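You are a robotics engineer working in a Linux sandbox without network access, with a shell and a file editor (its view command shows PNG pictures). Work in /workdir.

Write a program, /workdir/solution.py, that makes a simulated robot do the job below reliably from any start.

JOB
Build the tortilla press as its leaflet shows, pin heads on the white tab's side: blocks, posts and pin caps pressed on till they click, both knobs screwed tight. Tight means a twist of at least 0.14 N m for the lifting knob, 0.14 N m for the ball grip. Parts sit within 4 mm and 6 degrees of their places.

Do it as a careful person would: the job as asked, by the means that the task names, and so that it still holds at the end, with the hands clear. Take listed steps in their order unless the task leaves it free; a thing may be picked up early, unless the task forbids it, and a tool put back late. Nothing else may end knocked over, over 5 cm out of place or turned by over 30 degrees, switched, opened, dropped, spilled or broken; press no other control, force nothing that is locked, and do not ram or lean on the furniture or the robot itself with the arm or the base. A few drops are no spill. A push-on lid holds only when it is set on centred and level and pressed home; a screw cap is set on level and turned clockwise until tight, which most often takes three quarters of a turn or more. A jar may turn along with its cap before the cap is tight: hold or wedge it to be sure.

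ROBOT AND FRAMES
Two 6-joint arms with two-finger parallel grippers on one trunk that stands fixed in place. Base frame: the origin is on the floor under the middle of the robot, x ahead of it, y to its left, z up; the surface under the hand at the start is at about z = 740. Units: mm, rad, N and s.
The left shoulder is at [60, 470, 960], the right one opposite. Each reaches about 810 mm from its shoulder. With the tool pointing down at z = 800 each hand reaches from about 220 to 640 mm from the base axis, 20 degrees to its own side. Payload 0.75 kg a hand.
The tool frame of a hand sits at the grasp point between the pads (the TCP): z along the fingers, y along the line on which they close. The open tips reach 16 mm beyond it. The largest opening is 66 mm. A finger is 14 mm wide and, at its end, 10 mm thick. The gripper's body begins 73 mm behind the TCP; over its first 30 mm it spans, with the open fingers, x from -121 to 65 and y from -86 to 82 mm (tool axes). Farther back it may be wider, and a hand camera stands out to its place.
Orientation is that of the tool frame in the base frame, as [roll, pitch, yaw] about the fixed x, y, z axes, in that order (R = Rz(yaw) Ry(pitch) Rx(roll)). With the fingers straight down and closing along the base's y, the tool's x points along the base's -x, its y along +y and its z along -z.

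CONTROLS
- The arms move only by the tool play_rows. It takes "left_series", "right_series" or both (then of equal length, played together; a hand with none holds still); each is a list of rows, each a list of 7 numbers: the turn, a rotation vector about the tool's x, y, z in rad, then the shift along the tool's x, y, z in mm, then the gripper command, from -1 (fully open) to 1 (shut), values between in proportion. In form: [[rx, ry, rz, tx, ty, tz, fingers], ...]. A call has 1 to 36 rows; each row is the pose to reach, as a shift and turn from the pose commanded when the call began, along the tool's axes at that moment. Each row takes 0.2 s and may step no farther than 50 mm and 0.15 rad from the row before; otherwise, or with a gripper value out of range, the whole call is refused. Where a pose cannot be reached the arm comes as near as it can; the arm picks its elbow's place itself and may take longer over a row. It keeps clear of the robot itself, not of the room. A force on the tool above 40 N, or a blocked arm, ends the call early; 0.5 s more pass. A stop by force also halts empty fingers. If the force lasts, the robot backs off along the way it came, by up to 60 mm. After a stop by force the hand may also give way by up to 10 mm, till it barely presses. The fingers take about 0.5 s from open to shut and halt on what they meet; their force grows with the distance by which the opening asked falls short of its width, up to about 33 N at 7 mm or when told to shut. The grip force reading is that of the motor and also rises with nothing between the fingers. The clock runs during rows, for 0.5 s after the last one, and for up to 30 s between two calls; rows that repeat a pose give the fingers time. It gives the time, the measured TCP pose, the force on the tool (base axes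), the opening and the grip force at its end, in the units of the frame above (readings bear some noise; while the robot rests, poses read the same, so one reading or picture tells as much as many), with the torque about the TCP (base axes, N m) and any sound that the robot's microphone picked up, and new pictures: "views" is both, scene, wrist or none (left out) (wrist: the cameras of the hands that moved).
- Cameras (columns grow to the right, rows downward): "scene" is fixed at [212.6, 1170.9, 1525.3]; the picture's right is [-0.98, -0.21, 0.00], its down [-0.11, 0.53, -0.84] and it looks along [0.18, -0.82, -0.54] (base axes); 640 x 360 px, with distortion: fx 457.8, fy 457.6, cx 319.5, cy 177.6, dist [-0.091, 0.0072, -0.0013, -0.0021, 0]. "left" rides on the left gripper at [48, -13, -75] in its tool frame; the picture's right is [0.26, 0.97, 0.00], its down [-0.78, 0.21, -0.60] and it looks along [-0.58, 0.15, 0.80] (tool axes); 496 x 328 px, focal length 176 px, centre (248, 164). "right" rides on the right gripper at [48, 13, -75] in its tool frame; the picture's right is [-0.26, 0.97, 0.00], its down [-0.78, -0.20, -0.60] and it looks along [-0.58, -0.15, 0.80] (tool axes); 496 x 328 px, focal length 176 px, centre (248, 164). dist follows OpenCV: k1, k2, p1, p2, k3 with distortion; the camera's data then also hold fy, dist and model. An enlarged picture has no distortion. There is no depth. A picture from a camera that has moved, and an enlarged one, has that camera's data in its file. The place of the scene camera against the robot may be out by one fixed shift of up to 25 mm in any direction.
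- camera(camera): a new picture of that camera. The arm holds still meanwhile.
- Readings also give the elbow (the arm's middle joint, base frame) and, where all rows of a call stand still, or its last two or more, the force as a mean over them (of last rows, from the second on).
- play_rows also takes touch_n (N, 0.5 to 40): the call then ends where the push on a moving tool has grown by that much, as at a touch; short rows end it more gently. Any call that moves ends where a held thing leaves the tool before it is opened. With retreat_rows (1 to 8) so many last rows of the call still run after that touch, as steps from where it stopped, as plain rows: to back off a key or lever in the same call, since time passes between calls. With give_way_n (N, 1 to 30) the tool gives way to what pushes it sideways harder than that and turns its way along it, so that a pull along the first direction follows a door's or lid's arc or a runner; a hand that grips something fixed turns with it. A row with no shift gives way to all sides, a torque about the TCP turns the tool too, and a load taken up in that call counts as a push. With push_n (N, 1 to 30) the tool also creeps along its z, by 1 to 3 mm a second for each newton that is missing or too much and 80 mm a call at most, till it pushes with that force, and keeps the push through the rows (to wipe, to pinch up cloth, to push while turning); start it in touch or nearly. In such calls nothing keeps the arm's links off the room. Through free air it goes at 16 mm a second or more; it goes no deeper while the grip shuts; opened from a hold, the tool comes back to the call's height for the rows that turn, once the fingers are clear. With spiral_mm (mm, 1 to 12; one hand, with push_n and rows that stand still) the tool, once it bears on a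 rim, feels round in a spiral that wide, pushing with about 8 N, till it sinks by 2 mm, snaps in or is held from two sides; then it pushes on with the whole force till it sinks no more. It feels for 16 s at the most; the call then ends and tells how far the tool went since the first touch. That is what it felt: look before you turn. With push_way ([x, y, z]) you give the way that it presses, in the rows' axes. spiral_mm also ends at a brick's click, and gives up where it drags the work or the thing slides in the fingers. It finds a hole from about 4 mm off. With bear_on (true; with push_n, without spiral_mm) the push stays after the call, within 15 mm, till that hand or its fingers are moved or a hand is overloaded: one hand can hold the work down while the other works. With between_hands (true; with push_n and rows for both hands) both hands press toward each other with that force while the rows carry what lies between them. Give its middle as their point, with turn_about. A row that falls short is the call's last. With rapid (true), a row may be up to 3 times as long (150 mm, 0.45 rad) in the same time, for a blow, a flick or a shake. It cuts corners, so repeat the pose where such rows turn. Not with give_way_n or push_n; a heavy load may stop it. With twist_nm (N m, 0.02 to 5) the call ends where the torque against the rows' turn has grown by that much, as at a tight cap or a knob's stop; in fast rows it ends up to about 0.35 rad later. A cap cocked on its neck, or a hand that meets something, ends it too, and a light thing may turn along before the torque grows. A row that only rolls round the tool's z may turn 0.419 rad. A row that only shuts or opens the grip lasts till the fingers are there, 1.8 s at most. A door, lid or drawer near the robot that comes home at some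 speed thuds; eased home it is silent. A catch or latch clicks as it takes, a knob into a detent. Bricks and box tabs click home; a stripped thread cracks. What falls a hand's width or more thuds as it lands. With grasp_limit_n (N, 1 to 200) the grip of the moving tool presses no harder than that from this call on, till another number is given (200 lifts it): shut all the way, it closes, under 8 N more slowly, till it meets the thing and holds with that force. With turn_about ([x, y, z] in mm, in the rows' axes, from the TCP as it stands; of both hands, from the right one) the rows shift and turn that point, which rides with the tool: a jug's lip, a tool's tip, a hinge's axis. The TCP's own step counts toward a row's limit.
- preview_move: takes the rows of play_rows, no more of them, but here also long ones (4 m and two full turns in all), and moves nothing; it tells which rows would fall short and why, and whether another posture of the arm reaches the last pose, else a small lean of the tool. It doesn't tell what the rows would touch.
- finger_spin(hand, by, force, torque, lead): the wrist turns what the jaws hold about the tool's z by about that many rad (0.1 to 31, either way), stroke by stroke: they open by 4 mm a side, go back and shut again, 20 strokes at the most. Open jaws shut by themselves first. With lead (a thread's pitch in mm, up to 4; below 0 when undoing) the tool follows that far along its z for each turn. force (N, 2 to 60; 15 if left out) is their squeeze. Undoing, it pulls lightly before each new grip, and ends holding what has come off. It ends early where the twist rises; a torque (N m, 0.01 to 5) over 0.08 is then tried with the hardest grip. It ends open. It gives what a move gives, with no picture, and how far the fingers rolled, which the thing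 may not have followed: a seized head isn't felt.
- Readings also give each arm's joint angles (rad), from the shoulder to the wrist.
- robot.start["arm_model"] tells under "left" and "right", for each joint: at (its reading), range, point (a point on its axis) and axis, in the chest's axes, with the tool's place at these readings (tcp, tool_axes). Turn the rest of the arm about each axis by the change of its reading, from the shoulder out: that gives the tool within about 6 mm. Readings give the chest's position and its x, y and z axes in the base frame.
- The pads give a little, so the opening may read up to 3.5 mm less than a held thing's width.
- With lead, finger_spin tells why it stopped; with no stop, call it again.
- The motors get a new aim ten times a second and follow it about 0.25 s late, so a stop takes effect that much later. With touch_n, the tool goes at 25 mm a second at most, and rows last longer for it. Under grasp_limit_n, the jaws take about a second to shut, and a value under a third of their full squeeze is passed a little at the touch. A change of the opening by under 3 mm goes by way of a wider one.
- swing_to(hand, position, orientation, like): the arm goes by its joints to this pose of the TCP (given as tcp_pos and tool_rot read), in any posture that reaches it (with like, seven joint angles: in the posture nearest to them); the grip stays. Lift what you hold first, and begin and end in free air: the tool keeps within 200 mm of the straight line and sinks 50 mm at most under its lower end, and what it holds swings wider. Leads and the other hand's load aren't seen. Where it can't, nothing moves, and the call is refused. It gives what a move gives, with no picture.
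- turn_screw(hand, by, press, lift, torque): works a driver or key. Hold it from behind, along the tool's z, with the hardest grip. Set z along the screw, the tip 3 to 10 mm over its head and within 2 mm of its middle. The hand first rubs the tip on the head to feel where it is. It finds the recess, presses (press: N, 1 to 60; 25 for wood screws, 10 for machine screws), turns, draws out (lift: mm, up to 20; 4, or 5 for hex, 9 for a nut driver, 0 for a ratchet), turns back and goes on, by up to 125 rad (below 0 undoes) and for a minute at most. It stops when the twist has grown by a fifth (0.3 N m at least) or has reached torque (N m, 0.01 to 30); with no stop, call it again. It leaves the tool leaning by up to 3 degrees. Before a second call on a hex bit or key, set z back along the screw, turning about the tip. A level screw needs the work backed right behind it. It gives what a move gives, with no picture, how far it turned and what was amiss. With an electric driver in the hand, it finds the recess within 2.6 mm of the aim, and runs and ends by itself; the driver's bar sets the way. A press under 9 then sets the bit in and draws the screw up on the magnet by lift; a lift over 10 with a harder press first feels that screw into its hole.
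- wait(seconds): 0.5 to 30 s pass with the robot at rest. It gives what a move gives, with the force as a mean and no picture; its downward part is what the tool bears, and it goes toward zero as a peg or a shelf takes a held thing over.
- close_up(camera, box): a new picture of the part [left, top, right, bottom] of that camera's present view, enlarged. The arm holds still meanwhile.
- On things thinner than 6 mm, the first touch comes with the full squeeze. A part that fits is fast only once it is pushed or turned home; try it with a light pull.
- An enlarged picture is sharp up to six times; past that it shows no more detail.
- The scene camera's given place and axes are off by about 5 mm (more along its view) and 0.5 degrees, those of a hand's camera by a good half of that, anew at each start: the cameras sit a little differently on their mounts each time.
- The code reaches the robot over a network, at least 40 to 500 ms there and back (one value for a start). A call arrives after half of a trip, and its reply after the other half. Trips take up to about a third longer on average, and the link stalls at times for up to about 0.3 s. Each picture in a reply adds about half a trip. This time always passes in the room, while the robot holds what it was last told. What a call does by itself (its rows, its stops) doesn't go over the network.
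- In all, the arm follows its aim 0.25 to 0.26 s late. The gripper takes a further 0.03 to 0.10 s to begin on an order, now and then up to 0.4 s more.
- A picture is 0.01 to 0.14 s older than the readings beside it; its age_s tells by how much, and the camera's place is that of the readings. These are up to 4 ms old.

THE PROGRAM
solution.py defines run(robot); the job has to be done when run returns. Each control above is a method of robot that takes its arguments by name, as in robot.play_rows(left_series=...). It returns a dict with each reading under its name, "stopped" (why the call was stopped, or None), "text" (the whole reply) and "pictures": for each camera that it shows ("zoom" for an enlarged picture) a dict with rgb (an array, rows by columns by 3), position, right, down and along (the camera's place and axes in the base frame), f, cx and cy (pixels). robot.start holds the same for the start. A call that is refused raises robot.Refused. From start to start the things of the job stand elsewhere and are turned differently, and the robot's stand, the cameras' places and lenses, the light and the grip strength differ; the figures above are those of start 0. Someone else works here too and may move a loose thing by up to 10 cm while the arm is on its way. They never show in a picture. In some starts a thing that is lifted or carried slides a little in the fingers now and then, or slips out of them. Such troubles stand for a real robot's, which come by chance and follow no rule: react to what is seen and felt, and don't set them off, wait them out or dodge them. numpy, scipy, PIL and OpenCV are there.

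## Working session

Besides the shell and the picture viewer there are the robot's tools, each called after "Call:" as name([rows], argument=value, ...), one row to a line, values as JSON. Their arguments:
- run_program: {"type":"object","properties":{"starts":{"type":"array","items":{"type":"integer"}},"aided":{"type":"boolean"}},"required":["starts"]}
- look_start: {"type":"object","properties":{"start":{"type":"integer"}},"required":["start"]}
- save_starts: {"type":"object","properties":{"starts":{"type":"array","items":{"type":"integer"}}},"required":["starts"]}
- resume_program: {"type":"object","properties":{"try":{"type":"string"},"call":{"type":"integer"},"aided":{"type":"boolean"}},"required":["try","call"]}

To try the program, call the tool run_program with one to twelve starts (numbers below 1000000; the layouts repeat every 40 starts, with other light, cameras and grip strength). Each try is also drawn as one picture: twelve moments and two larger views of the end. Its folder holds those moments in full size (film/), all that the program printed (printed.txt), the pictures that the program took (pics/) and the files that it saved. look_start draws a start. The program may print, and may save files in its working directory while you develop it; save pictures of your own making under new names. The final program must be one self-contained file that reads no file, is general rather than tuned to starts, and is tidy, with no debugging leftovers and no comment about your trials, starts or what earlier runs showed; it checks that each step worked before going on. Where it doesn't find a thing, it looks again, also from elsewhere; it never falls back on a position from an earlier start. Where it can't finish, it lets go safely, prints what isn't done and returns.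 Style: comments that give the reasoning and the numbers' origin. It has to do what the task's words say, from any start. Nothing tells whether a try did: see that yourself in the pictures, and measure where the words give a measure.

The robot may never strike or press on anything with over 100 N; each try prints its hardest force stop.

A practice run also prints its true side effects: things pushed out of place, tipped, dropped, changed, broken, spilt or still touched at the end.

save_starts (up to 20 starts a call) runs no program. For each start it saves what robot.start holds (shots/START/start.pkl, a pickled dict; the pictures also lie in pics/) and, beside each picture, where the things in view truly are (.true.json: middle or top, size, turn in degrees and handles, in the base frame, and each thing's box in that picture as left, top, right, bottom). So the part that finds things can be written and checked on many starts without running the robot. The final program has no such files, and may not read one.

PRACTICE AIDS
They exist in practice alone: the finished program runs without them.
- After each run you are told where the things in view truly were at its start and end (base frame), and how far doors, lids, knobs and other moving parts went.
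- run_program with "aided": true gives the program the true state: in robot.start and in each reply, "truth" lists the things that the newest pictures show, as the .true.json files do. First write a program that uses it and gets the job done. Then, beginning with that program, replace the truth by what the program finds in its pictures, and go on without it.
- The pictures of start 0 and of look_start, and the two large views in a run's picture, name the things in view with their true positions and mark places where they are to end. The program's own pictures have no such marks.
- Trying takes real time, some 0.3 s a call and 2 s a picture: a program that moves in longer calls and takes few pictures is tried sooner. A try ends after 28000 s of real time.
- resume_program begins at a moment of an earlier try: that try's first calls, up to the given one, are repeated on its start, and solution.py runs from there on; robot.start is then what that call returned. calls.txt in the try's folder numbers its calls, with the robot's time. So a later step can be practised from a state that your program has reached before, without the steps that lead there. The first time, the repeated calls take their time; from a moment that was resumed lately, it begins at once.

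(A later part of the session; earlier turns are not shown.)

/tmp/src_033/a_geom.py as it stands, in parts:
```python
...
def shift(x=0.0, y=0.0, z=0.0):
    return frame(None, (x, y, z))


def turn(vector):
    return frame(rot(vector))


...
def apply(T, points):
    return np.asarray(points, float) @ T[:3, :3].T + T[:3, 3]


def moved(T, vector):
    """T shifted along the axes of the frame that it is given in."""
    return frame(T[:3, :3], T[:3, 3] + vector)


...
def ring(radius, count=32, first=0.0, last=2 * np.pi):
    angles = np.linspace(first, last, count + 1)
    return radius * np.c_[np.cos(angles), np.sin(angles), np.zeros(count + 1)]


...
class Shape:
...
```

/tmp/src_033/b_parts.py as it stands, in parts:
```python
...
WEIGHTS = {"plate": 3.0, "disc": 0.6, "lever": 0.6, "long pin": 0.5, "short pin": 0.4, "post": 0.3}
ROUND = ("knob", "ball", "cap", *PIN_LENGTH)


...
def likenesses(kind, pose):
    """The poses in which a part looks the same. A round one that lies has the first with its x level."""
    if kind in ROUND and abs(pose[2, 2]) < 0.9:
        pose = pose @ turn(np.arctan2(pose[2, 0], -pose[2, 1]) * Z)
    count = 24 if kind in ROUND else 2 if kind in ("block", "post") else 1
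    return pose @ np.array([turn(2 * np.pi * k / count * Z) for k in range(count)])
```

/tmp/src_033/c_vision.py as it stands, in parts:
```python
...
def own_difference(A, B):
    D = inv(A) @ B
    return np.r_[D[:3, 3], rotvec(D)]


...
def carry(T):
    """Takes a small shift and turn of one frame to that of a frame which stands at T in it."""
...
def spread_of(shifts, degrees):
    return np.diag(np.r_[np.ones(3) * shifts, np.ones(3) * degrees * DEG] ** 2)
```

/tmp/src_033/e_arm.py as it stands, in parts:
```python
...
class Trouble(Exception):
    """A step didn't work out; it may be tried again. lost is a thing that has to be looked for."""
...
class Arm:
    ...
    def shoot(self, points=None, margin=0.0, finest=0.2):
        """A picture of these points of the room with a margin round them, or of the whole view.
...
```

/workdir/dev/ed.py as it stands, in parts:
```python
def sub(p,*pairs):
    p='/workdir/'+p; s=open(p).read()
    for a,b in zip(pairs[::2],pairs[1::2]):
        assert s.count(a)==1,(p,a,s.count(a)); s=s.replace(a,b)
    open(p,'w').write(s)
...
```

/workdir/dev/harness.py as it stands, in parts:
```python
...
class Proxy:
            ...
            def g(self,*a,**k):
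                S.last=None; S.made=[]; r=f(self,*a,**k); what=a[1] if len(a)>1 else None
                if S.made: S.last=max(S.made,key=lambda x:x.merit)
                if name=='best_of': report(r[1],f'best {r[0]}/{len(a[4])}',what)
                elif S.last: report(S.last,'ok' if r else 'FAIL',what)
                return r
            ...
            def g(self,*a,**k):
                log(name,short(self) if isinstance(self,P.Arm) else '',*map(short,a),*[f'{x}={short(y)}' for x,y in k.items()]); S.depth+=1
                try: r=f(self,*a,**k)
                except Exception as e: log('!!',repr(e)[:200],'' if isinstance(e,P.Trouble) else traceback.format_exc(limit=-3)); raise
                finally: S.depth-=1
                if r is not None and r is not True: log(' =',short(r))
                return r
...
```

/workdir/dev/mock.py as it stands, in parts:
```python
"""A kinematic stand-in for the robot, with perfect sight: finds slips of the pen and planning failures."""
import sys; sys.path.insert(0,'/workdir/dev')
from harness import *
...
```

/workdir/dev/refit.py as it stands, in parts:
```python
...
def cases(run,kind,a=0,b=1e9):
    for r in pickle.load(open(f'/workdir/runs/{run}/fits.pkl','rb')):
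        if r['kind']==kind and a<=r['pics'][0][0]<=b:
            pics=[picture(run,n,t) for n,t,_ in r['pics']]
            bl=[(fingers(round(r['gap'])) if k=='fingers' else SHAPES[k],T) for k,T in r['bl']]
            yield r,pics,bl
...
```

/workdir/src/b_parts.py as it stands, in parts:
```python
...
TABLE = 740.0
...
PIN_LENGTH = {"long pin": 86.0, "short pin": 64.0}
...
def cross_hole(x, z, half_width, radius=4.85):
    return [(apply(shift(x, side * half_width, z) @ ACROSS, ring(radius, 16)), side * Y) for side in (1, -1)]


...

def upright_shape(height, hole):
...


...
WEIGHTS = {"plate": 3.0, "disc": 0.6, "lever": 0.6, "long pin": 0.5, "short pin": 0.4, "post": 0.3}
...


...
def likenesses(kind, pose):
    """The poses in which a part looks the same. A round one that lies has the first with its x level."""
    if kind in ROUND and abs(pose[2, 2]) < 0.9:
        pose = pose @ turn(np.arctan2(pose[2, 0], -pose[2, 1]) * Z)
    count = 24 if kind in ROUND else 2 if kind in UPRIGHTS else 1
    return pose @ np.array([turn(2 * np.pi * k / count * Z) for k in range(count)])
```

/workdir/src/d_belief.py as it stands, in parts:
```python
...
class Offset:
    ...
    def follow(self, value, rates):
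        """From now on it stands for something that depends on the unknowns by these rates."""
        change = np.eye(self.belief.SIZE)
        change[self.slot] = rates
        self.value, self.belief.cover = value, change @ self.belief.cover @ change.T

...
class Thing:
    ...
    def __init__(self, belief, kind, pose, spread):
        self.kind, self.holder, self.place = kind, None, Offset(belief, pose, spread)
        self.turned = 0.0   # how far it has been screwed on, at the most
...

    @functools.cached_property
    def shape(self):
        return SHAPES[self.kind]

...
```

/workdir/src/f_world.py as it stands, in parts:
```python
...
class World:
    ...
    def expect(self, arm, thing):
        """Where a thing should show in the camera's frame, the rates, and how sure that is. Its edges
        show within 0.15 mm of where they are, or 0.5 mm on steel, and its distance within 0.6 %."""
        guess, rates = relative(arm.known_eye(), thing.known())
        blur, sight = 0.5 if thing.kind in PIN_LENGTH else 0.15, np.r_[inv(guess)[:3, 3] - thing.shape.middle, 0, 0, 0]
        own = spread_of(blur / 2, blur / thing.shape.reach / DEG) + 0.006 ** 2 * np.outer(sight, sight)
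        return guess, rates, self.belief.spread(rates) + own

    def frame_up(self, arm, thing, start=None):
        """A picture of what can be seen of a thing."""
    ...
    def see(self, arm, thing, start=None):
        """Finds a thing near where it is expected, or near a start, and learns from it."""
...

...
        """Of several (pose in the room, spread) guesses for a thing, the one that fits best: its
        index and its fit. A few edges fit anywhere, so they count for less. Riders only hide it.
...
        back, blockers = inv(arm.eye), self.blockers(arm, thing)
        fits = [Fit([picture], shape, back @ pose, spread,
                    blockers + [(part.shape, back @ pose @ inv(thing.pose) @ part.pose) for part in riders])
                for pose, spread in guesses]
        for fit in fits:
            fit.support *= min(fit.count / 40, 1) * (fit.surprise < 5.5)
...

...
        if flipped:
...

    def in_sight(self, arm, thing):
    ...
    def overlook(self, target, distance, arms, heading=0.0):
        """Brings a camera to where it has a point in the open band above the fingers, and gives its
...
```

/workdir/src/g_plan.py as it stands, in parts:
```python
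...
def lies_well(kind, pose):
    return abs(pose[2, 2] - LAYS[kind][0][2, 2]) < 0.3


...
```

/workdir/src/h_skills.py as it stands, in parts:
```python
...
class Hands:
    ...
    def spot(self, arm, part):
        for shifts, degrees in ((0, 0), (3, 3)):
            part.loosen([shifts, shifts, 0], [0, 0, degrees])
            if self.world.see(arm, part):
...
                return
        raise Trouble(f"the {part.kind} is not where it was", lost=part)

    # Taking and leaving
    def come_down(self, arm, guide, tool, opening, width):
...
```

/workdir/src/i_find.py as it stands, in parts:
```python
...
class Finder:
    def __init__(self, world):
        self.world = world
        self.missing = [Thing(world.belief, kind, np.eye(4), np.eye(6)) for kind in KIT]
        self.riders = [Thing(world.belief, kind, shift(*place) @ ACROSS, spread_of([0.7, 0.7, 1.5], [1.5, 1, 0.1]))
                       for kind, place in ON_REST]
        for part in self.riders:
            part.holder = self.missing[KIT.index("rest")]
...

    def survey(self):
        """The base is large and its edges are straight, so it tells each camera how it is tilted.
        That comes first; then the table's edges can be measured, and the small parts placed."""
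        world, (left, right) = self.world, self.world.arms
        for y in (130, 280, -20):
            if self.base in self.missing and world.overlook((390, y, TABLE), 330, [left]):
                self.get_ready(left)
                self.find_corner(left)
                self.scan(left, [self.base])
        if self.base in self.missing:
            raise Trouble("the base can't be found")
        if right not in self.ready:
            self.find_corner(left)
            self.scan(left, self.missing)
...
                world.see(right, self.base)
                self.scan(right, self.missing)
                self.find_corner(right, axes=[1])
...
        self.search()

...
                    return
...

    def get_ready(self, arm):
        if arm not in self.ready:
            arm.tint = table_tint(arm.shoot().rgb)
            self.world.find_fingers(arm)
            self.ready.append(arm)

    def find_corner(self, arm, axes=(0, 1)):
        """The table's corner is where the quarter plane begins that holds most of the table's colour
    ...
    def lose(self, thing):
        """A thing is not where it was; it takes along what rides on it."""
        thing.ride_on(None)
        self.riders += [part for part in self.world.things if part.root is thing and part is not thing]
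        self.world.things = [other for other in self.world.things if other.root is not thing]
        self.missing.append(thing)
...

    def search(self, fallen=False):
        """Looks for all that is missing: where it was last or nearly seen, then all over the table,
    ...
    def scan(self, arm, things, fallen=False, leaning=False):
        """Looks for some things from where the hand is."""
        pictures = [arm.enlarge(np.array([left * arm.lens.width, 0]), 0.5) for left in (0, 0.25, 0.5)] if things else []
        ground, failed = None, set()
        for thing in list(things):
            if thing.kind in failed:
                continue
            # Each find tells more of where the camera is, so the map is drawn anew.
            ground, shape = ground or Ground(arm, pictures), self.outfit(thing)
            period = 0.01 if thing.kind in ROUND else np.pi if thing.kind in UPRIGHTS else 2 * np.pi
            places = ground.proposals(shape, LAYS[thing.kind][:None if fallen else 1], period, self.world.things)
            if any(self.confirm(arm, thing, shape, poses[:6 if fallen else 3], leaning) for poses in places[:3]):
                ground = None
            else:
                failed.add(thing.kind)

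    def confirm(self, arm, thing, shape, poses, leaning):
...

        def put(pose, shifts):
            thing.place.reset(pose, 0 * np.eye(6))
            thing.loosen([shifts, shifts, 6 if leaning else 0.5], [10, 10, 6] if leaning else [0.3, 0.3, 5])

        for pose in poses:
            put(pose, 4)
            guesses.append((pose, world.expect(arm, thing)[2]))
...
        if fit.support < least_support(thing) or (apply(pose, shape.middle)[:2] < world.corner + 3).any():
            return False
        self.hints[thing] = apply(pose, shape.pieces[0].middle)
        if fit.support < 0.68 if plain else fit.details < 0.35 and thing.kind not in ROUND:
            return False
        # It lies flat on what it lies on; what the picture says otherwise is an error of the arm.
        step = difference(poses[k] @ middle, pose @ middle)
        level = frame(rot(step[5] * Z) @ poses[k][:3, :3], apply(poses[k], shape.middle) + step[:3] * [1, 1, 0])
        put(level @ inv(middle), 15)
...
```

```bash
cd /workdir; cat > /tmp/e1.py <<'E'
import sys; sys.path.insert(0,'/workdir/dev')
from ed import *
sub('src/b_parts.py','''def upright_shape(height, hole):
    return Shape([box((-20, 20), (-8, 8), (0, height), 1.2, "oak")], cross_hole(0, hole, 8))
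''','''def upright_shape(height, hole):
    dowel_holes = [(ring(4, 16) + along * X, -Z) for along in (12, -12)]
    return Shape([box((-20, 20), (-8, 8), (0, height), 1.2, "oak")], cross_hole(0, hole, 8) + dowel_holes)
''','''ROUND = ("knob", "ball", "cap", *PIN_LENGTH)
''','''ROUND, UPRIGHTS = ("knob", "ball", "cap", *PIN_LENGTH), ("block", "post")
''','''2 if kind in ("block", "post") else 1''','''2 if kind in UPRIGHTS else 1''')
sub('src/d_belief.py','''        self.turned = 0.0   # how far it has been screwed on, at the most
''','''        self.turned = 0.0   # how far it has been screwed on, at the most
        self.strayed = False   # whether it has had to be looked for anew
''')
sub('src/f_world.py','''    def best_of(self, arm, thing, shape, picture, guesses, riders=()):
        """Of several (pose in the room, spread) guesses for a thing, the one that fits best: its
        index and its fit. A few edges fit anywhere, so they count for less. Riders only hide it."""
''','''    def best_of(self, arm, thing, shape, picture, guesses, riders=(), unlikely=()):
        """Of several (pose in the room, spread) guesses for a thing, the one that fits best: its
        index and its fit. A few edges fit anywhere, so they count for less. Riders only hide it.
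        A guess whose index is among the unlikely has to fit clearly better than the others."""
''','''        return max(enumerate(fits), key=lambda entry: entry[1].merit)
''','''        return max(enumerate(fits), key=lambda entry: entry[1].merit * (0.88 if entry[0] in unlikely else 1))

    def reverses(self, arm, thing):
        """But for its holes, a block or post looks the same end for end. If they show that it lies the
        other way round than was thought, this takes note and says so."""
        flip = shift(*2 * thing.shape.middle) @ turn(np.pi * X)
        guesses = [(pose, spread_of(0.5, 1)) for pose in (thing.pose, thing.pose @ flip)]
        flipped, _ = self.best_of(arm, thing, thing.shape, self.frame_up(arm, thing), guesses, unlikely=[1])
        if flipped:
            thing.place.follow(thing.place.value @ flip, carry(flip) @ thing.place.rates)
        return flipped
''')
sub('src/h_skills.py','''            if self.world.see(arm, part):
                return
        raise Trouble(f"the {part.kind} is not where it was", lost=part)

    # Taking''','''            if self.world.see(arm, part):
                if part.kind in UPRIGHTS and part.strayed and self.world.reverses(arm, part):
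                    raise Trouble(f"the {part.kind} lies the other way round")
                return
        raise Trouble(f"the {part.kind} is not where it was", lost=part)

    # Taking''')
sub('src/i_find.py','''        self.base, self.ready, self.hints = self.missing[0], [], {}
''','''        self.base, self.hints = self.missing[0], {}
        # The arms that have seen their own fingers, and whether both have seen the base.
        self.ready, self.agreed = [], False
''','''        if right not in self.ready:
            self.find_corner(left)
            self.scan(left, self.missing)
            world.overlook((*world.corner + (110, 170), TABLE), 330, [right])
            self.get_ready(right)
            world.see(right, self.base)
            self.scan(right, self.missing)
            self.find_corner(right, axes=[1])
        self.search()
''','''        if right not in self.ready:
            self.find_corner(left)
            self.scan(left, self.missing)
        if not self.agreed:
            near_end = np.r_[world.corner + (110, 170), TABLE]
            self.take_bearings(right, [near_end + share * (self.base.middle - near_end) for share in (0.5, 1, 0)])
            if world.overlook(near_end, 330, [right]):
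                world.see(right, self.base)
                self.scan(right, self.missing)
                self.find_corner(right, axes=[1])
            self.agreed = True
        self.search()

    def take_bearings(self, arm, targets):
        """A camera's first look at the base may be 40 mm off, where the grain and the wrong row of dowels
        give it a support of up to 0.7. So the search starts from all round, and only a full fit counts."""
        world, base = self.world, self.base
        for target in targets:
            if world.overlook(target, 330, [arm]):
                self.get_ready(arm)
                guesses = [(moved(base.pose, step), world.expect(arm, base)[2]) for step in (0 * X, *ring(25, 6)[1:])]
                _, fit = world.best_of(arm, base, base.shape, world.frame_up(arm, base), guesses)
                if fit.support > 0.76 and fit.details > 0.5 and world.see(arm, base, start=arm.eye @ fit.pose):
                    return
        raise Trouble(f"the {arm.side} camera doesn't find the base", lost=base)
''','''        self.hints[thing] = thing.middle

''','''        self.hints[thing], thing.strayed = thing.middle, True

''','''np.pi if thing.kind in ("block", "post") else 2 * np.pi''','''np.pi if thing.kind in UPRIGHTS else 2 * np.pi''',
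'''        k, fit = world.best_of(arm, thing, shape, arm.shoot(apply(poses[0], shape.corners), 14), guesses, hiding)
        plain, pose = thing.kind in ("block", "post"), arm.eye @ fit.pose
''','''        tipped = [k for k, pose in enumerate(poses) if not lies_well(thing.kind, pose)]
        k, fit = world.best_of(arm, thing, shape, arm.shoot(apply(poses[0], shape.corners), 14), guesses, hiding, tipped)
        plain, pose = thing.kind in UPRIGHTS, arm.eye @ fit.pose
''')
E
python3 /tmp/e1.py; cat dev/ed.py; sed -n 1,200p dev/mock.py
```

```text
def sub(p,*pairs):
    p='/workdir/'+p; s=open(p).read()
    for a,b in zip(pairs[::2],pairs[1::2]):
        assert s.count(a)==1,(p,a,s.count(a)); s=s.replace(a,b)
    open(p,'w').write(s)
def cut(p,a,b,new):
    p='/workdir/'+p; s=open(p).read(); i=s.index(a); j=s.index(b,i+1) if b else len(s); open(p,'w').write(s[:i]+new+s[j:])
"""A kinematic stand-in for the robot, with perfect sight: finds slips of the pen and planning failures."""
import sys; sys.path.insert(0,'/workdir/dev')
from harness import *
from prog import *
from scipy.spatial.transform import Rotation
class Refused(Exception): pass
class Mock:
    Refused=Refused
    def __init__(s,n): s.start=pickle.load(open(f'/workdir/shots/{n}/start.pkl','rb')); s.r={k:v for k,v in s.start.items() if k!='pictures'}; s.cmd={}; s.done=set(); s.turned=0; s.width=0
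    def play_rows(s,**k):
        r=dict(s.r,text='',stopped=None)
        for a in S.world.arms:
            rows=k.get(a.side+'_series')
            if not rows: continue
            assert len(rows)<=36; R=np.array([[0]*6+[0]]+rows)
            T=[nudged(a.command,np.r_[x[3:6],x[:3]]) for x in R]
            for A,B in zip(T,T[1:]):
                d=own_difference(A,B); assert np.linalg.norm(d[:3])<=50 and (np.linalg.norm(d[3:])<=.15 or np.abs(d[:5]).max()<1e-4 and abs(d[5])<.419),d
            c=a.angles(T[-1]); q=c-a.sag(c); q=c-a.sag(q)-(2*a.ways-1)*Posture(a,q).friction()
            if 'slide' in [x.name for x in traceback.extract_stack()] and sum('series' in x for x in k)==2: q=a.last_path[-1]
            t=Posture(a,q).tool
            for x in T:
                c=a.angles(x)
                if c[2]<.25 or abs(c[5])>3.1 or abs(c[3])>2.05 or c[4]>2.2: log('OUT OF REACH',a.side,x[:3,3],c); break
            r[a.side+'_tcp_pos']=t[:3,3]; r[a.side+'_tool_rot']=Rotation.from_matrix(t[:3,:3]).as_euler('xyz')
            names=[x.name for x in traceback.extract_stack()]
            r[a.side+'_finger_gap']=a.opening if a.opening else (S.width-.5 if a.held or 'grasp' in names or 'screw' in names or 'centre' in names else 0)
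            r[a.side+'_torque']=[0,0,0]; r[a.side+'_wrist_force']=[0,0,0]
            if 'screw' in names:
                if S.screwing.turned>6.28*THREADS[S.screwing.kind]: r[a.side+'_torque']=[0,0,.3]
            f=a.fitting
            if f and f.part not in s.done and a.held is f.part and (f.part.kind in('block','post') and f.short()<2 or sum('series' in x for x in k)==2): s.done.add(f.part); r['text']='heard: snap'
        r['clock']=s.r['clock']+.2*len(next(v for x,v in k.items() if 'series' in x))+.6; s.r=r; return r
    def close_up(s,camera,box): return dict(pictures=dict(zoom=s.start['pictures'][camera]),text='')
if __name__=='__main__':
    World.see=lambda *a,**k:True; World.find_fingers=lambda *a:True
    def survey(J): cheat(J,n); a=J.world.arms[1]; a.tint=table_tint(a.shoot().rgb); J.finder.find_corner(a); print('corner',J.world.corner,'base',J.base.pose[:2,3]); J.surveyed=True
    Job.survey=survey; trace_all()
    g=Hands.come_down
    def come_down(self,*a): S.width=a[-1]; return g(self,*a)
    Hands.come_down=come_down
    cm=Arm.commands
    def commands(self,path,*a): self.last_path=path; return cm(self,path,*a)
    Arm.commands=commands
    h=Hands.screw
    def screw(self,part): S.screwing=part; return h(self,part)
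    Hands.screw=screw
    os.makedirs('/tmp/mock',exist_ok=True)
    for n in map(int,sys.argv[1:]):
        S.truth={}; S.world=None; S.n=0; S.log=open(f'/tmp/mock/{n}.txt','w',buffering=1); t=time.time()
        try: run(Proxy(Mock(n))); print(n,S.n,round(S.clock),'cpu',round(time.time()-t),flush=True)
        except Exception: print(n); traceback.print_exc(limit=-5)
```

```bash
cd /workdir; cat > /tmp/t2.py <<'E'
import sys; sys.path.insert(0,'/workdir/dev')
from refit import *
for run,n in (('033_start13',25),('033_start8',27),('032_start6',33),('032_start15',41),('033_start17',27),('033_start4',27)):
  for r,pics,bl in cases(run,'base',n,n):
    fs=[Fit(pics,SHAPES['base'],r['guess']@shift(*s),r['spread'],bl) for s in (0*X,*ring(25,6)[1:])]
    print(run,' '.join(f'{f.support:.2f}/{f.details:.2f}/{f.surprise:.1f}' for f in fs))
    f=max(fs,key=lambda f:f.merit); g=Fit(pics,SHAPES['base'],r['guess'],r['spread'],bl,start=f.pose)
    print('   ->',f'{g.support:.2f}/{g.details:.2f}/{g.surprise:.1f}',own_difference(r['guess'],g.pose)[:3].round(1))
E
python3 /tmp/t2.py
```

```text
033_start13 0.66/0.37/3.0 0.89/0.74/3.7 0.89/0.73/1.8 0.65/0.37/4.1 0.66/0.44/2.5 0.51/0.15/3.3 0.56/0.22/4.1
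   -> 0.89/0.74/2.1 [ -2.1   5.2 -12.6]
033_start8 0.60/0.38/2.4 0.90/0.82/2.3 0.60/0.24/2.7 0.89/0.81/4.8 0.90/0.84/3.8 0.90/0.84/3.7 0.90/0.84/3.2
   -> 0.90/0.82/1.9 [  6.9 -18.7  -7.6]
032_start6 0.39/0.37/3.0 0.30/0.27/2.4 0.29/0.26/2.6 0.38/0.32/2.9 0.39/0.33/2.3 0.46/0.37/5.4 0.34/0.27/3.4
   -> 0.93/0.84/4.2 [  9.   -7.4 -14.3]
032_start15 0.58/0.21/2.9 0.91/0.77/3.3 0.59/0.19/4.4 0.46/0.20/2.5 0.62/0.20/3.4 0.61/0.30/2.2 0.58/0.33/3.5
   -> 0.90/0.74/1.6 [ 30.2   7.6 -19.7]
033_start17 0.93/0.81/3.2 0.93/0.82/5.2 0.92/0.79/5.3 0.92/0.81/4.1 0.55/0.18/3.7 0.54/0.15/2.4 0.92/0.77/5.0
   -> 0.93/0.83/3.2 [ 11.4   6.6 -11.1]
033_start4 0.92/0.83/2.1 0.91/0.80/3.8 0.91/0.78/3.5 0.92/0.81/2.8 0.66/0.36/2.8 0.48/0.27/1.6 0.91/0.81/4.6
   -> 0.92/0.82/2.0 [ 6.  22.  -3.8]
```

```bash
cd /workdir; for s in 7 17 19 1 12; do echo "== $s"; grep 'TROUBLE\|heard: pop\|SLIDE\|reviewed\|pinch\| both ' runs/033_start$s/trace.txt | sed -E 's/ +/ /g' | grep -v ' both ' | cut -c1-230; cat runs/033_start$s/printed.txt | tail -5; done
```

```text
== 7
 306 454.4 reviewed plate hole [1.5 0.9] tail [1.5 2.2] TRUE hole [0.6 1.5] tail [0.6 1.5] base [422.7 110.7] -92.4
 459 754.0 reviewed plate hole [1.5 0.7] tail [ 1.4 -1.4] TRUE hole [0.7 1.8] tail [ 0.7 -0.8] base [422.6 110.9] -92.3
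 555 902.6 reviewed plate hole [1.2 0.5] tail [ 1.2 -1.3] TRUE hole [0.7 1.8] tail [ 0.7 -0.8] lever hole [-0.7 1. ] tail [-0.7 1.1] TRUE hole [-0.7 1.6] tail [-0.7 1.6] base [422.1 110.9] -92.4
 555 902.6 SLIDE to [412.1 110.9] -42.4 via [417.1 110.9] [('left', array([-125., -60., 23.]), array([ 0. , 0.24, -0.97]), np.float64(0.2)), ('right', array([128., -60., 23.]), array([-0.12, 0.21, -0.97]), np.float64(0.1))]
 580 976.9 reviewed plate hole [1.8 0.4] tail [ 1.8 -0.7] TRUE hole [ 0.8 -0.2] tail [ 0.8 -0.2] lever hole [-0.3 -0.7] tail [-0.3 -1. ] TRUE hole [-1. -1.] tail [-1. -1.] base [413. 110.] -42.8
 596 998.5 reviewed plate hole [1.9 0.5] tail [ 1.9 -1.1] TRUE hole [ 0.8 -0.2] tail [ 0.8 -0.2] lever hole [-0.4 -0.7] tail [-0.4 -1. ] TRUE hole [-1. -1.] tail [-1. -1.] base [412.7 110.3] -42.8
 645 1093.2 pinch Fitting right function 4
 713 1228.9 pinch Fitting right function 5
 852 1494.4 reviewed plate hole [1.4 0.5] tail [ 1.4 -0. ] TRUE hole [0.2 0.5] tail [0.2 0.5] lever hole [-0.4 -0.8] tail [-0.3 3.7] TRUE hole [ 0.5 -0. ] tail [0.6 3.5] base [413. 111.5] -42.9
 856 1497.2 reviewed plate hole [1.4 0.7] tail [ 1.4 -0. ] TRUE hole [0.2 0.5] tail [0.2 0.5] lever hole [-0.5 -0.9] tail [-0.4 3.8] TRUE hole [ 0.5 -0. ] tail [0.6 3.5] base [413.2 111.3] -42.9
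 869 1520.7 reviewed plate hole [1.4 0.6] tail [1.4 0.1] TRUE hole [0.2 0.5] tail [0.2 0.5] lever hole [-0.5 -1. ] tail [-0.4 3.7] TRUE hole [ 0.5 -0. ] tail [0.6 3.5] base [413.4 111.5] -42.9
 882 1544.4 reviewed plate hole [1.6 0.8] tail [1.6 0. ] TRUE hole [0.2 0.5] tail [0.2 0.5] lever hole [-0.7 -0.7] tail [-0.6 3.8] TRUE hole [ 0.5 -0. ] tail [0.6 3.5] base [413. 111.5] -42.9
 894 1565.3 reviewed plate hole [1.4 0.5] tail [1.4 0.1] TRUE hole [0.2 0.5] tail [0.2 0.5] lever hole [-0.7 -0.8] tail [-0.6 3.9] TRUE hole [ 0.5 -0. ] tail [0.6 3.5] base [413.2 111.4] -42.9
 907 1592.9 reviewed plate hole [1.4 0.7] tail [1.4 0. ] TRUE hole [ 0.8 -0.2] tail [ 0.8 -0.2] lever hole [-0.8 -0.9] tail [-0.7 3.6] TRUE hole [ 0.5 -0. ] tail [0.6 3.5] base [413.1 111.6] -42.9
 911 1595.9 reviewed plate hole [1.5 0.9] tail [1.5 0. ] TRUE hole [ 0.8 -0.2] tail [ 0.8 -0.2] lever hole [-1. -0.9] tail [-1. 3.7] TRUE hole [ 0.5 -0. ] tail [0.6 3.5] base [413.2 111.5] -42.9
 915 1598.8 reviewed plate hole [1.5 0.6] tail [ 1.5 -0. ] TRUE hole [ 0.8 -0.2] tail [ 0.8 -0.2] lever hole [-1.1 -0.6] tail [-1. 3.8] TRUE hole [ 0.5 -0. ] tail [0.6 3.5] base [413.4 111.4] -42.9
 931 1621.6 reviewed plate hole [1.3 0.3] tail [ 1.3 -0.7] TRUE hole [ 0.8 -0.2] tail [ 0.8 -0.2] lever hole [-0.7 -0.4] tail [-0.7 -1.6] TRUE hole [-0.2 1.5] tail [-0.2 -2.1] base [412.6 111.3] -42.9
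The tortilla press is built.
calls 932 clock 1626.0 real 2093 cpu 127
== 17
 291 399.1 reviewed plate hole [0.2 0.5] tail [0.2 3. ] TRUE hole [0.7 0.4] tail [0.7 3.1] base [368.3 127.5] -89.9
 436 654.7 reviewed plate hole [1.4 1. ] tail [ 1.4 -0.3] TRUE hole [ 1.7 -0.2] tail [ 1.7 -0.2] base [368.3 127.4] -89.9
 514 759.9 reviewed plate hole [1.7 1. ] tail [1.7 0.1] TRUE hole [1.7 0.8] tail [1.7 0.8] lever hole [-1.1 1. ] tail [-1.1 -0.3] TRUE hole [-0.6 -0.2] tail [-0.6 -0.2] base [368.6 127.1] -90.0
 514 759.9 SLIDE to [428.6 187.1] -30.0 via [398.6 157.1] [('left', array([-127., -58., 22.]), array([ 0., 0., -1.]), np.float64(0.1)), ('right', array([126., -65., 23.]), array([ 0. , 0.67, -0.74]), np.float64(1.4))]
 541 839.7 reviewed plate hole [2. 1.3] tail [2. 0.1] TRUE hole [1.3 0.4] tail [1.3 0.4] lever hole [ 0.9 -0.6] tail [ 0.9 -3.4] TRUE hole [ 0.3 -1. ] tail [ 0.3 -4.5] base [427. 183.1] -31.2
 557 857.8 reviewed plate hole [2.2 0.6] tail [2.2 0.5] TRUE hole [1.3 0.4] tail [1.3 0.4] lever hole [ 0.3 -0.4] tail [ 0.4 -3.6] TRUE hole [ 0.3 -1. ] tail [ 0.3 -4.5] base [427.1 182.9] -31.3
 603 936.4 pinch Fitting right function 4
 605 940.7 > play_rows {} heard: pop
 618 960.4 reviewed plate hole [2.1 1.1] tail [2.1 0.6] TRUE hole [1.3 0.4] tail [1.3 0.4] lever hole [0.6 0.2] tail [ 0.8 -8.5] TRUE hole [-1.7 -1.6] tail [-1.6 -8.7] base [426.1 182.6] -31.3
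 630 973.5 reviewed plate hole [2.1 0.6] tail [2.1 0.8] TRUE hole [1.3 0.4] tail [1.3 0.4] lever hole [-0. -0.1] tail [ 0.2 -8.7] TRUE hole [-1.7 -1.6] tail [-1.6 -8.7] base [426.7 182.6] -31.3
 643 992.8 reviewed plate hole [1.9 1.1] tail [1.9 0.3] TRUE hole [1.3 0.4] tail [1.3 0.4] lever hole [ 0.5 -0.3] tail [ 0.7 -8.5] TRUE hole [-0.9 -1.1] tail [-0.8 -8.2] base [426.7 182.7] -31.3
 719 1102.8 pinch Fitting right function 5
 865 1343.8 reviewed plate hole [1.7 1.3] tail [1.7 0.2] TRUE hole [1.3 0.4] tail [1.3 0.4] lever hole [ 0.3 -0.1] tail [0.3 2.4] TRUE hole [ 0.4 -0.9] tail [0.5 2.6] base [426.7 182.8] -31.4
 869 1345.8 reviewed plate hole [1.9 1.2] tail [1.9 0.2] TRUE hole [1.3 0.4] tail [1.3 0.4] lever hole [ 0. -0.2] tail [0.1 2.4] TRUE hole [ 0.4 -0.9] tail [0.5 2.6] base [426.9 182.6] -31.4
 881 1363.7 reviewed plate hole [2. 1.2] tail [2. 0.3] TRUE hole [1.3 0.4] tail [1.3 0.4] lever hole [ 0.1 -0. ] tail [0.1 2.4] TRUE hole [ 0.4 -0.9] tail [0.5 2.6] base [426.5 182.8] -31.4
 893 1379.9 reviewed plate hole [1.8 1.2] tail [1.8 0.2] TRUE hole [1.3 0.4] tail [1.3 0.4] lever hole [0.9 0.6] tail [0.9 2.3] TRUE hole [ 0.4 -0.9] tail [0.5 2.6] base [426.5 182.7] -31.4
 907 1403.3 reviewed plate hole [2. 1.3] tail [2. 0.3] TRUE hole [1.3 0.4] tail [1.3 0.4] lever hole [0.3 0.3] tail [0.3 2.4] TRUE hole [ 0.4 -0.9] tail [0.5 2.6] base [426.7 182.7] -31.4
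 919 1425.6 reviewed plate hole [2. 1.3] tail [2. 0.2] TRUE hole [0.8 1.3] tail [0.8 1.3] lever hole [-0. -0.1] tail [-0. 2.5] TRUE hole [-0.1 -0.1] tail [-0.1 3.4] base [426.4 182.8] -31.4
 923 1427.7 reviewed plate hole [1.9 1.2] tail [1.9 0.2] TRUE hole [0.8 1.3] tail [0.8 1.3] lever hole [0.3 0.2] tail [0.4 2.4] TRUE hole [-0.1 -0.1] tail [-0.1 3.4] base [426.3 182.8] -31.4
 927 1429.7 reviewed plate hole [1.9 1.3] tail [1.9 0.2] TRUE hole [0.8 1.3] tail [0.8 1.3] lever hole [ 0. -0.1] tail [0.1 2.4] TRUE hole [-0.1 -0.1] tail [-0.1 3.4] base [426.3 182.8] -31.4
 931 1431.8 reviewed plate hole [1.9 1.3] tail [1.9 0.2] TRUE hole [0.8 1.3] tail [0.8 1.3] lever hole [-0.2 -0.2] tail [-0.1 2.4] TRUE hole [-0.1 -0.1] tail [-0.1 3.4] base [426.4 182.7] -31.4
The tortilla press is built.
calls 932 clock 1435.0 real 1977 cpu 150
== 19
 312 411.5 reviewed plate hole [1.2 0.7] tail [1.2 3.4] TRUE hole [1.5 0.4] tail [1.5 3.1] base [433.7 109. ] -94.3
 427 614.2 reviewed plate hole [1.4 0.7] tail [1.4 2.9] TRUE hole [1.5 0.4] tail [1.5 3.1] base [433.9 108.8] -94.3
 571 808.2 reviewed plate hole [ 1.4 -0.2] tail [ 1.4 -1.6] TRUE hole [ 1.8 -1.2] tail [ 1.8 -1.2] lever hole [-0.5 0.9] tail [-0.5 -0.1] TRUE hole [0.4 0.1] tail [0.4 0.1] base [435.2 108.8] -94.3
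 571 808.2 SLIDE to [415.2 108.8] -44.3 via [425.2 108.8] [('left', array([-127., -58., 22.]), array([ 0., 0., -1.]), np.float64(0.0)), ('right', array([129., -49., 23.]), array([-0.23, 0.41, -0.88]), np.float64(0.5))]
 596 877.0 reviewed plate hole [ 2. -0.4] tail [ 2. -1.2] TRUE hole [ 0.9 -0.7] tail [ 0.9 -0.7] lever hole [ 0.8 -0.5] tail [ 0.8 -3. ] TRUE hole [-0.2 -0.3] tail [-0.2 -3.9] base [414.4 106. ] -44.2
 612 896.1 reviewed plate hole [ 2. -0.3] tail [ 1.9 -1.2] TRUE hole [ 0.9 -0.7] tail [ 0.9 -0.7] lever hole [ 0.7 -0.6] tail [ 0.7 -3. ] TRUE hole [-0.2 -0.3] tail [-0.2 -3.9] base [415.1 106.1] -44.2
 659 983.6 pinch Fitting right function 4
 661 987.9 > play_rows {} heard: pop
 674 1005.9 reviewed plate hole [ 2.1 -0. ] tail [ 2.1 -1.5] TRUE hole [ 0.9 -0.7] tail [ 0.9 -0.7] lever hole [-1. 0.5] tail [-1. 0.8] TRUE hole [-2.3 1.4] tail [-2.3 1.4] base [414.4 106.6] -44.2
 691 1031.6 reviewed plate hole [2.1 0.1] tail [ 2.1 -1.2] TRUE hole [ 0.9 -0.7] tail [ 0.9 -0.7] lever hole [-1.5 -0.2] tail [-1.5 0.2] TRUE hole [-1.6 0.7] tail [-1.6 0.7] base [415.2 107.5] -44.2
 703 1047.7 reviewed plate hole [1.9 0.2] tail [ 1.9 -0.7] TRUE hole [ 0.9 -0.7] tail [ 0.9 -0.7] lever hole [-1.3 0. ] tail [-1.3 0.3] TRUE hole [-1.6 0.7] tail [-1.6 0.7] base [415.4 107.1] -44.2
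 762 1150.7 pinch Fitting right function 5
 822 1240.3 > play_rows {'grasp_limit_n': 8.0} heard: pop, pop
 906 1393.5 reviewed plate hole [1.7 0. ] tail [ 1.7 -2. ] TRUE hole [ 0.9 -0.7] tail [ 0.9 -0.7] lever hole [-0.1 0.3] tail [-0.1 3.7] TRUE hole [-1.6 0.3] tail [-1.6 3.9] base [413.7 107. ] -44.2
 910 1395.6 reviewed plate hole [1.8 0.1] tail [ 1.7 -2. ] TRUE hole [ 0.9 -0.7] tail [ 0.9 -0.7] lever hole [-0.1 0.1] tail [-0.1 3.6] TRUE hole [-1.6 0.3] tail [-1.6 3.9] base [413.6 106.9] -44.2
 923 1415.6 reviewed plate hole [1.6 0.3] tail [ 1.5 -2.2] TRUE hole [ 0.9 -0.7] tail [ 0.9 -0.7] lever hole [-0.1 -0.1] tail [-0.1 3.6] TRUE hole [-1.6 0.3] tail [-1.6 3.9] base [413.6 106.9] -44.2
 936 1433.0 reviewed plate hole [1.5 0.6] tail [ 1.5 -1.8] TRUE hole [ 0.9 -0.7] tail [ 0.9 -0.7] lever hole [-1.2 0. ] tail [-1.1 3.4] TRUE hole [-1.6 0.3] tail [-1.6 3.9] base [414.4 106.7] -44.3
 940 1435.0 reviewed plate hole [1.7 0. ] tail [ 1.7 -1.1] TRUE hole [ 0.9 -0.7] tail [ 0.9 -0.7] lever hole [-1.2 -0.1] tail [-1.2 3.3] TRUE hole [-1.6 0.3] tail [-1.6 3.9] base [414.9 106.7] -44.2
 953 1456.1 reviewed plate hole [1.5 0.6] tail [ 1.5 -1.9] TRUE hole [ 0.9 -0.7] tail [ 0.9 -0.7] lever hole [-1.1 0.1] tail [-1.1 3.5] TRUE hole [-1.6 0.3] tail [-1.6 3.9] base [414.8 106.8] -44.3
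 965 1480.1 reviewed plate hole [1.8 0.5] tail [ 1.8 -1.8] TRUE hole [ 0.9 -0.7] tail [ 0.9 -0.7] lever hole [-1.1 -0. ] tail [-1.1 3.4] TRUE hole [-1.6 0.3] tail [-1.6 3.9] base [414.5 106.9] -44.2
 977 1498.7 reviewed plate hole [1.3 0.5] tail [ 1.3 -1.6] TRUE hole [ 0.9 -0.7] tail [ 0.9 -0.7] lever hole [-1.1 0. ] tail [-1.1 3.3] TRUE hole [-1.6 0.3] tail [-1.6 3.9] base [415.1 106.7] -44.3
 990 1523.8 reviewed plate hole [1.4 0.2] tail [ 1.4 -1.1] TRUE hole [ 0.9 -0.7] tail [ 0.9 -0.7] lever hole [-1.1 -0. ] tail [-1.1 3.3] TRUE hole [-1.6 0.3] tail [-1.6 3.9] base [415. 106.6] -44.2
 994 1525.9 reviewed plate hole [1.4 0.6] tail [ 1.4 -1.9] TRUE hole [ 0.9 -0.7] tail [ 0.9 -0.7] lever hole [-1.6 -0. ] tail [-1.6 3.3] TRUE hole [-1.6 0.3] tail [-1.6 3.9] base [415. 106.8] -44.2
 998 1528.1 reviewed plate hole [1.6 0.4] tail [ 1.6 -0.6] TRUE hole [ 0.9 -0.7] tail [ 0.9 -0.7] lever hole [-1.6 0.2] tail [-1.5 3.5] TRUE hole [-1.6 0.3] tail [-1.6 3.9] base [414.8 106.4] -44.2
1015 1549.9 reviewed plate hole [1.6 0. ] tail [ 1.6 -0.8] TRUE hole [ 0.9 -0.7] tail [ 0.9 -0.7] lever hole [-0.8 0.1] tail [-0.8 -1.3] TRUE hole [-0.9 1.8] tail [-0.9 -1.7] base [414.2 106.1] -44.2
The tortilla press is built.
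calls 1016 clock 1553.8 real 2113 cpu 136
== 1
 326 427.8 reviewed plate hole [ 1.4 -0.7] tail [1.4 1.5] TRUE hole [ 1.7 -0.6] tail [1.7 2.1] base [397.9 106.4] -91.2
 465 678.5 reviewed plate hole [0.1 1. ] tail [0.1 1.2] TRUE hole [0.7 1.7] tail [0.7 1.7] base [398. 106.5] -91.3
 548 785.8 reviewed plate hole [0.9 1.8] tail [0.9 2.1] TRUE hole [0.7 1.7] tail [0.7 1.7] lever hole [0.6 1.7] tail [ 0.6 -0.9] TRUE hole [ 0.4 -0.2] tail [ 0.4 -0.2] base [398. 107.2] -91.3
 548 785.8 SLIDE to [398. 107.2] -51.3 via [398. 107.2] [('left', array([-127., -58., 22.]), array([ 0., 0., -1.]), np.float64(0.0)), ('right', array([128., -59., 23.]), array([-0.21, 0.12, -0.97]), np.float64(0.1))]
 573 856.1 reviewed plate hole [1. 0.7] tail [1. 1.] TRUE hole [ 0.1 -0.2] tail [ 0.1 -0.2] lever hole [ 0.9 -0.5] tail [ 1. -4.4] TRUE hole [ 0.1 -1.4] tail [ 0.1 -5. ] base [396.7 105.8] -50.6
 591 883.2 reviewed plate hole [0.9 0.8] tail [0.9 1. ] TRUE hole [ 0.1 -0.2] tail [ 0.1 -0.2] lever hole [ 0.8 -0.4] tail [ 0.8 -4.4] TRUE hole [ 0.1 -1.4] tail [ 0.1 -5. ] base [396.7 105.4] -50.6
 667 1002.8 pinch Fitting right function 4
 669 1007.1 > play_rows {} heard: pop
 679 1020.5 reviewed plate hole [1.1 1.1] tail [1.1 1.2] TRUE hole [0.7 0.8] tail [0.7 0.8] lever hole [ 0.1 -0. ] tail [ 0.2 -4. ] TRUE hole [ 0. -1.3] tail [ 0. -4.8] base [396.2 105.7] -50.4
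 692 1035.4 reviewed plate hole [1. 1.] tail [1. 1.] TRUE hole [0.7 0.8] tail [0.7 0.8] lever hole [ 0.1 -0.3] tail [ 0.2 -4.2] TRUE hole [ 0. -1.3] tail [ 0. -4.8] base [396.2 106.2] -50.3
 704 1048.7 reviewed plate hole [1. 0.7] tail [1. 0.9] TRUE hole [0.7 0.8] tail [0.7 0.8] lever hole [ 0.1 -0.2] tail [ 0.2 -4.4] TRUE hole [ 0. -1.3] tail [ 0. -4.8] base [396.6 106.4] -50.4
 774 1143.0 pinch Fitting right function 5
 917 1387.0 reviewed plate hole [1.4 0.4] tail [ 1.4 -0.2] TRUE hole [ 0.8 -0.6] tail [ 0.8 -0.6] lever hole [ 0.1 -0.5] tail [0.2 2.7] TRUE hole [ 0.4 -1.2] tail [0.4 2.3] base [396.3 105.7] -50.4
 921 1388.8 reviewed plate hole [1.3 0.3] tail [1.3 0.5] TRUE hole [ 0.8 -0.6] tail [ 0.8 -0.6] lever hole [ 1. -0.7] tail [1. 2.5] TRUE hole [ 0.4 -1.2] tail [0.4 2.3] base [396.7 105.9] -50.4
 933 1412.7 reviewed plate hole [1.4 0.4] tail [ 1.4 -0.3] TRUE hole [ 0.8 -0.6] tail [ 0.8 -0.6] lever hole [ 1.5 -0.5] tail [1.5 2.7] TRUE hole [ 0.4 -1.2] tail [0.4 2.3] base [396.4 106. ] -50.3
 945 1436.5 reviewed plate hole [1.4 0.3] tail [1.4 0.5] TRUE hole [ 0.8 -0.6] tail [ 0.8 -0.6] lever hole [ 1. -0.8] tail [1. 2.5] TRUE hole [ 0.4 -1.2] tail [0.4 2.3] base [397.1 106.1] -50.3
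 957 1454.5 reviewed plate hole [1.4 0.5] tail [1.4 0.9] TRUE hole [ 0.8 -0.6] tail [ 0.8 -0.6] lever hole [ 1.3 -0.9] tail [1.3 2.3] TRUE hole [ 0.4 -1.2] tail [0.4 2.3] base [397.5 106.4] -50.3
 969 1478.0 reviewed plate hole [1.4 0.3] tail [1.4 0.7] TRUE hole [ 0.8 -0.6] tail [ 0.8 -0.6] lever hole [ 1.3 -0.8] tail [1.3 2.5] TRUE hole [ 0.4 -1.2] tail [0.4 2.3] base [397.1 106.2] -50.3
 973 1480.1 reviewed plate hole [1.4 0.4] tail [1.4 0.7] TRUE hole [ 0.8 -0.6] tail [ 0.8 -0.6] lever hole [ 1.3 -1. ] tail [1.3 2.4] TRUE hole [ 0.4 -1.2] tail [0.4 2.3] base [397.4 106.2] -50.3
 977 1482.1 reviewed plate hole [1.4 0.4] tail [1.4 0.7] TRUE hole [ 0.8 -0.6] tail [ 0.8 -0.6] lever hole [ 1.3 -0.9] tail [1.3 2.4] TRUE hole [ 0.4 -1.2] tail [0.4 2.3] base [397.2 106.2] -50.3
 981 1484.2 reviewed plate hole [1.4 0.3] tail [1.4 0.7] TRUE hole [ 0.8 -0.6] tail [ 0.8 -0.6] lever hole [ 1.3 -0.9] tail [1.3 2.4] TRUE hole [ 0.4 -1.2] tail [0.4 2.3] base [397.3 106.2] -50.3
The tortilla press is built.
calls 982 clock 1487.8 real 2003 cpu 140
== 12
 213 367.2 #### TROUBLE Trouble('the plate is not where it was') spot:65 < come_down:79 < straddle:91 < grasp:96 < pick:111 < fetch:164 < bring:206 < plate:253
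 224 385.1 reviewed base [358.4 45.6] -92.1
 254 434.8 SLIDE to [358.9 165.9] -92.1 via [358.9 105.9] [('left', array([-127., -58., 22.]), array([ 0., 0., -1.]), np.float64(0.0)), ('right', array([124., -60., 23.]), array([ 0. , 0.24, -0.97]), np.float64(0.1))]
 277 498.0 reviewed plate hole [2.2 0.8] tail [2.2 0.9] TRUE hole [1.7 0.3] tail [1.7 0.3] base [357.1 168. ] -92.8
 358 651.6 reviewed plate hole [ 0.9 -0.5] tail [ 0.9 -0.1] TRUE hole [ 0.7 -2.1] tail [0.7 0.5] base [357. 168.6] -92.7
 492 942.2 reviewed plate hole [1.7 1. ] tail [1.7 0. ] TRUE hole [1.7 0.3] tail [1.7 0.3] base [357.4 168.3] -92.7
 581 1099.1 reviewed plate hole [1.7 0.9] tail [1.7 0.3] TRUE hole [1.7 0.3] tail [1.7 0.3] lever hole [-0. 0.9] tail [ 0. -2.8] TRUE hole [0.5 0.3] tail [ 0.5 -3.3] base [357.6 167.6] -92.9
 581 1099.1 SLIDE to [417.6 107.6] -52.9 via [387.6 137.6] [('left', array([-127., -58., 22.]), array([ 0., 0., -1.]), np.float64(0.0)), ('right', array([128., -59., 23.]), array([-0.21, 0.12, -0.97]), np.float64(0.1))]
 608 1178.3 reviewed plate hole [ 1.7 -0.9] tail [ 1.7 -0.8] TRUE hole [ 0.9 -1.1] tail [ 0.9 -1.1] lever hole [-1.2 0.1] tail [-1. -9.9] TRUE hole [-1.2 0.4] tail [ -1. -10.2] base [414.1 104. ] -52.2
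 624 1204.2 reviewed plate hole [ 1.6 -0.7] tail [ 1.6 -1. ] TRUE hole [ 0.9 -1.1] tail [ 0.9 -1.1] lever hole [-1.7 -0.2] tail [ -1.5 -10. ] TRUE hole [-1.2 0.4] tail [ -1. -10.2] base [414.6 104.6] -52.1
 692 1345.9 pinch Fitting right function 4
 694 1351.7 > play_rows {} heard: pop
 704 1368.1 reviewed plate hole [ 1.5 -0.9] tail [ 1.5 -1.1] TRUE hole [ 0.9 -1.1] tail [ 0.9 -1.1] lever hole [-1.3 0.1] tail [-1.3 -0.8] TRUE hole [-1. 0.] tail [-1. 0.] base [413.7 105. ] -52.0
 716 1386.3 reviewed plate hole [ 1.5 -0.9] tail [ 1.5 -0.6] TRUE hole [ 0.9 -1.1] tail [ 0.9 -1.1] lever hole [-1.2 -0. ] tail [-1.2 -1.1] TRUE hole [-1. 0.] tail [-1. 0.] base [414.3 104.7] -52.1
 769 1494.3 pinch Fitting right function 5
 910 1787.5 reviewed plate hole [ 1.5 -0.8] tail [ 1.5 -0.4] TRUE hole [ 0.1 -0.5] tail [ 0.1 -0.5] lever hole [-0.6 -0.8] tail [-0.6 1.3] TRUE hole [-1.8 0.6] tail [-1.8 0.6] base [414.6 104.5] -52.1
 914 1791.2 reviewed plate hole [ 1.6 -0.5] tail [ 1.6 -0.3] TRUE hole [ 0.1 -0.5] tail [ 0.1 -0.5] lever hole [-0.7 -0.8] tail [-0.6 1.2] TRUE hole [-1.8 0.6] tail [-1.8 0.6] base [414.3 104.4] -52.1
 926 1820.0 reviewed plate hole [ 1.8 -0.5] tail [ 1.8 -1.4] TRUE hole [ 0.9 -1.1] tail [ 0.9 -1.1] lever hole [-0.7 -0.6] tail [-0.7 1.4] TRUE hole [-1.8 0.6] tail [-1.8 0.6] base [413.6 104.5] -52.1
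 938 1848.8 reviewed plate hole [ 1.5 -0.4] tail [ 1.5 -0.3] TRUE hole [ 0.9 -1.1] tail [ 0.9 -1.1] lever hole [-1. -1.] tail [-1. 1.2] TRUE hole [-1.8 0.6] tail [-1.8 0.6] base [414.3 105. ] -52.1
 950 1871.6 reviewed plate hole [ 1.7 -0.6] tail [ 1.7 -1.3] TRUE hole [ 0.9 -1.1] tail [ 0.9 -1.1] lever hole [-1. -0.7] tail [-1. 1.4] TRUE hole [-1.8 0.6] tail [-1.8 0.6] base [413.8 104.6] -52.1
 962 1899.4 reviewed plate hole [ 1.7 -0.1] tail [ 1.7 -0.3] TRUE hole [ 0.9 -1.1] tail [ 0.9 -1.1] lever hole [-0.9 -0.9] tail [-0.9 1.1] TRUE hole [-1.8 0.6] tail [-1.8 0.6] base [414.1 104.8] -52.1
 966 1903.2 reviewed plate hole [ 1.6 -0.7] tail [ 1.6 -0.5] TRUE hole [ 0.9 -1.1] tail [ 0.9 -1.1] lever hole [-0.9 -0.9] tail [-0.9 1.2] TRUE hole [-1.8 0.6] tail [-1.8 0.6] base [414.4 105. ] -52.0
 970 1906.9 reviewed plate hole [ 1.5 -0.4] tail [ 1.5 -0.2] TRUE hole [ 0.9 -1.1] tail [ 0.9 -1.1] lever hole [-0.8 -0.9] tail [-0.8 1.3] TRUE hole [-1.8 0.6] tail [-1.8 0.6] base [414.2 105. ] -52.0
 974 1910.7 reviewed plate hole [ 1.5 -0.2] tail [ 1.5 -0.3] TRUE hole [ 0.9 -1.1] tail [ 0.9 -1.1] lever hole [-0.9 -0.9] tail [-0.9 1.2] TRUE hole [-1.8 0.6] tail [-1.8 0.6] base [414.5 105. ] -52.0
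lay the plate on: the plate is not where it was
The tortilla press is built.
calls 975 clock 1916.3 real 2428 cpu 135
```

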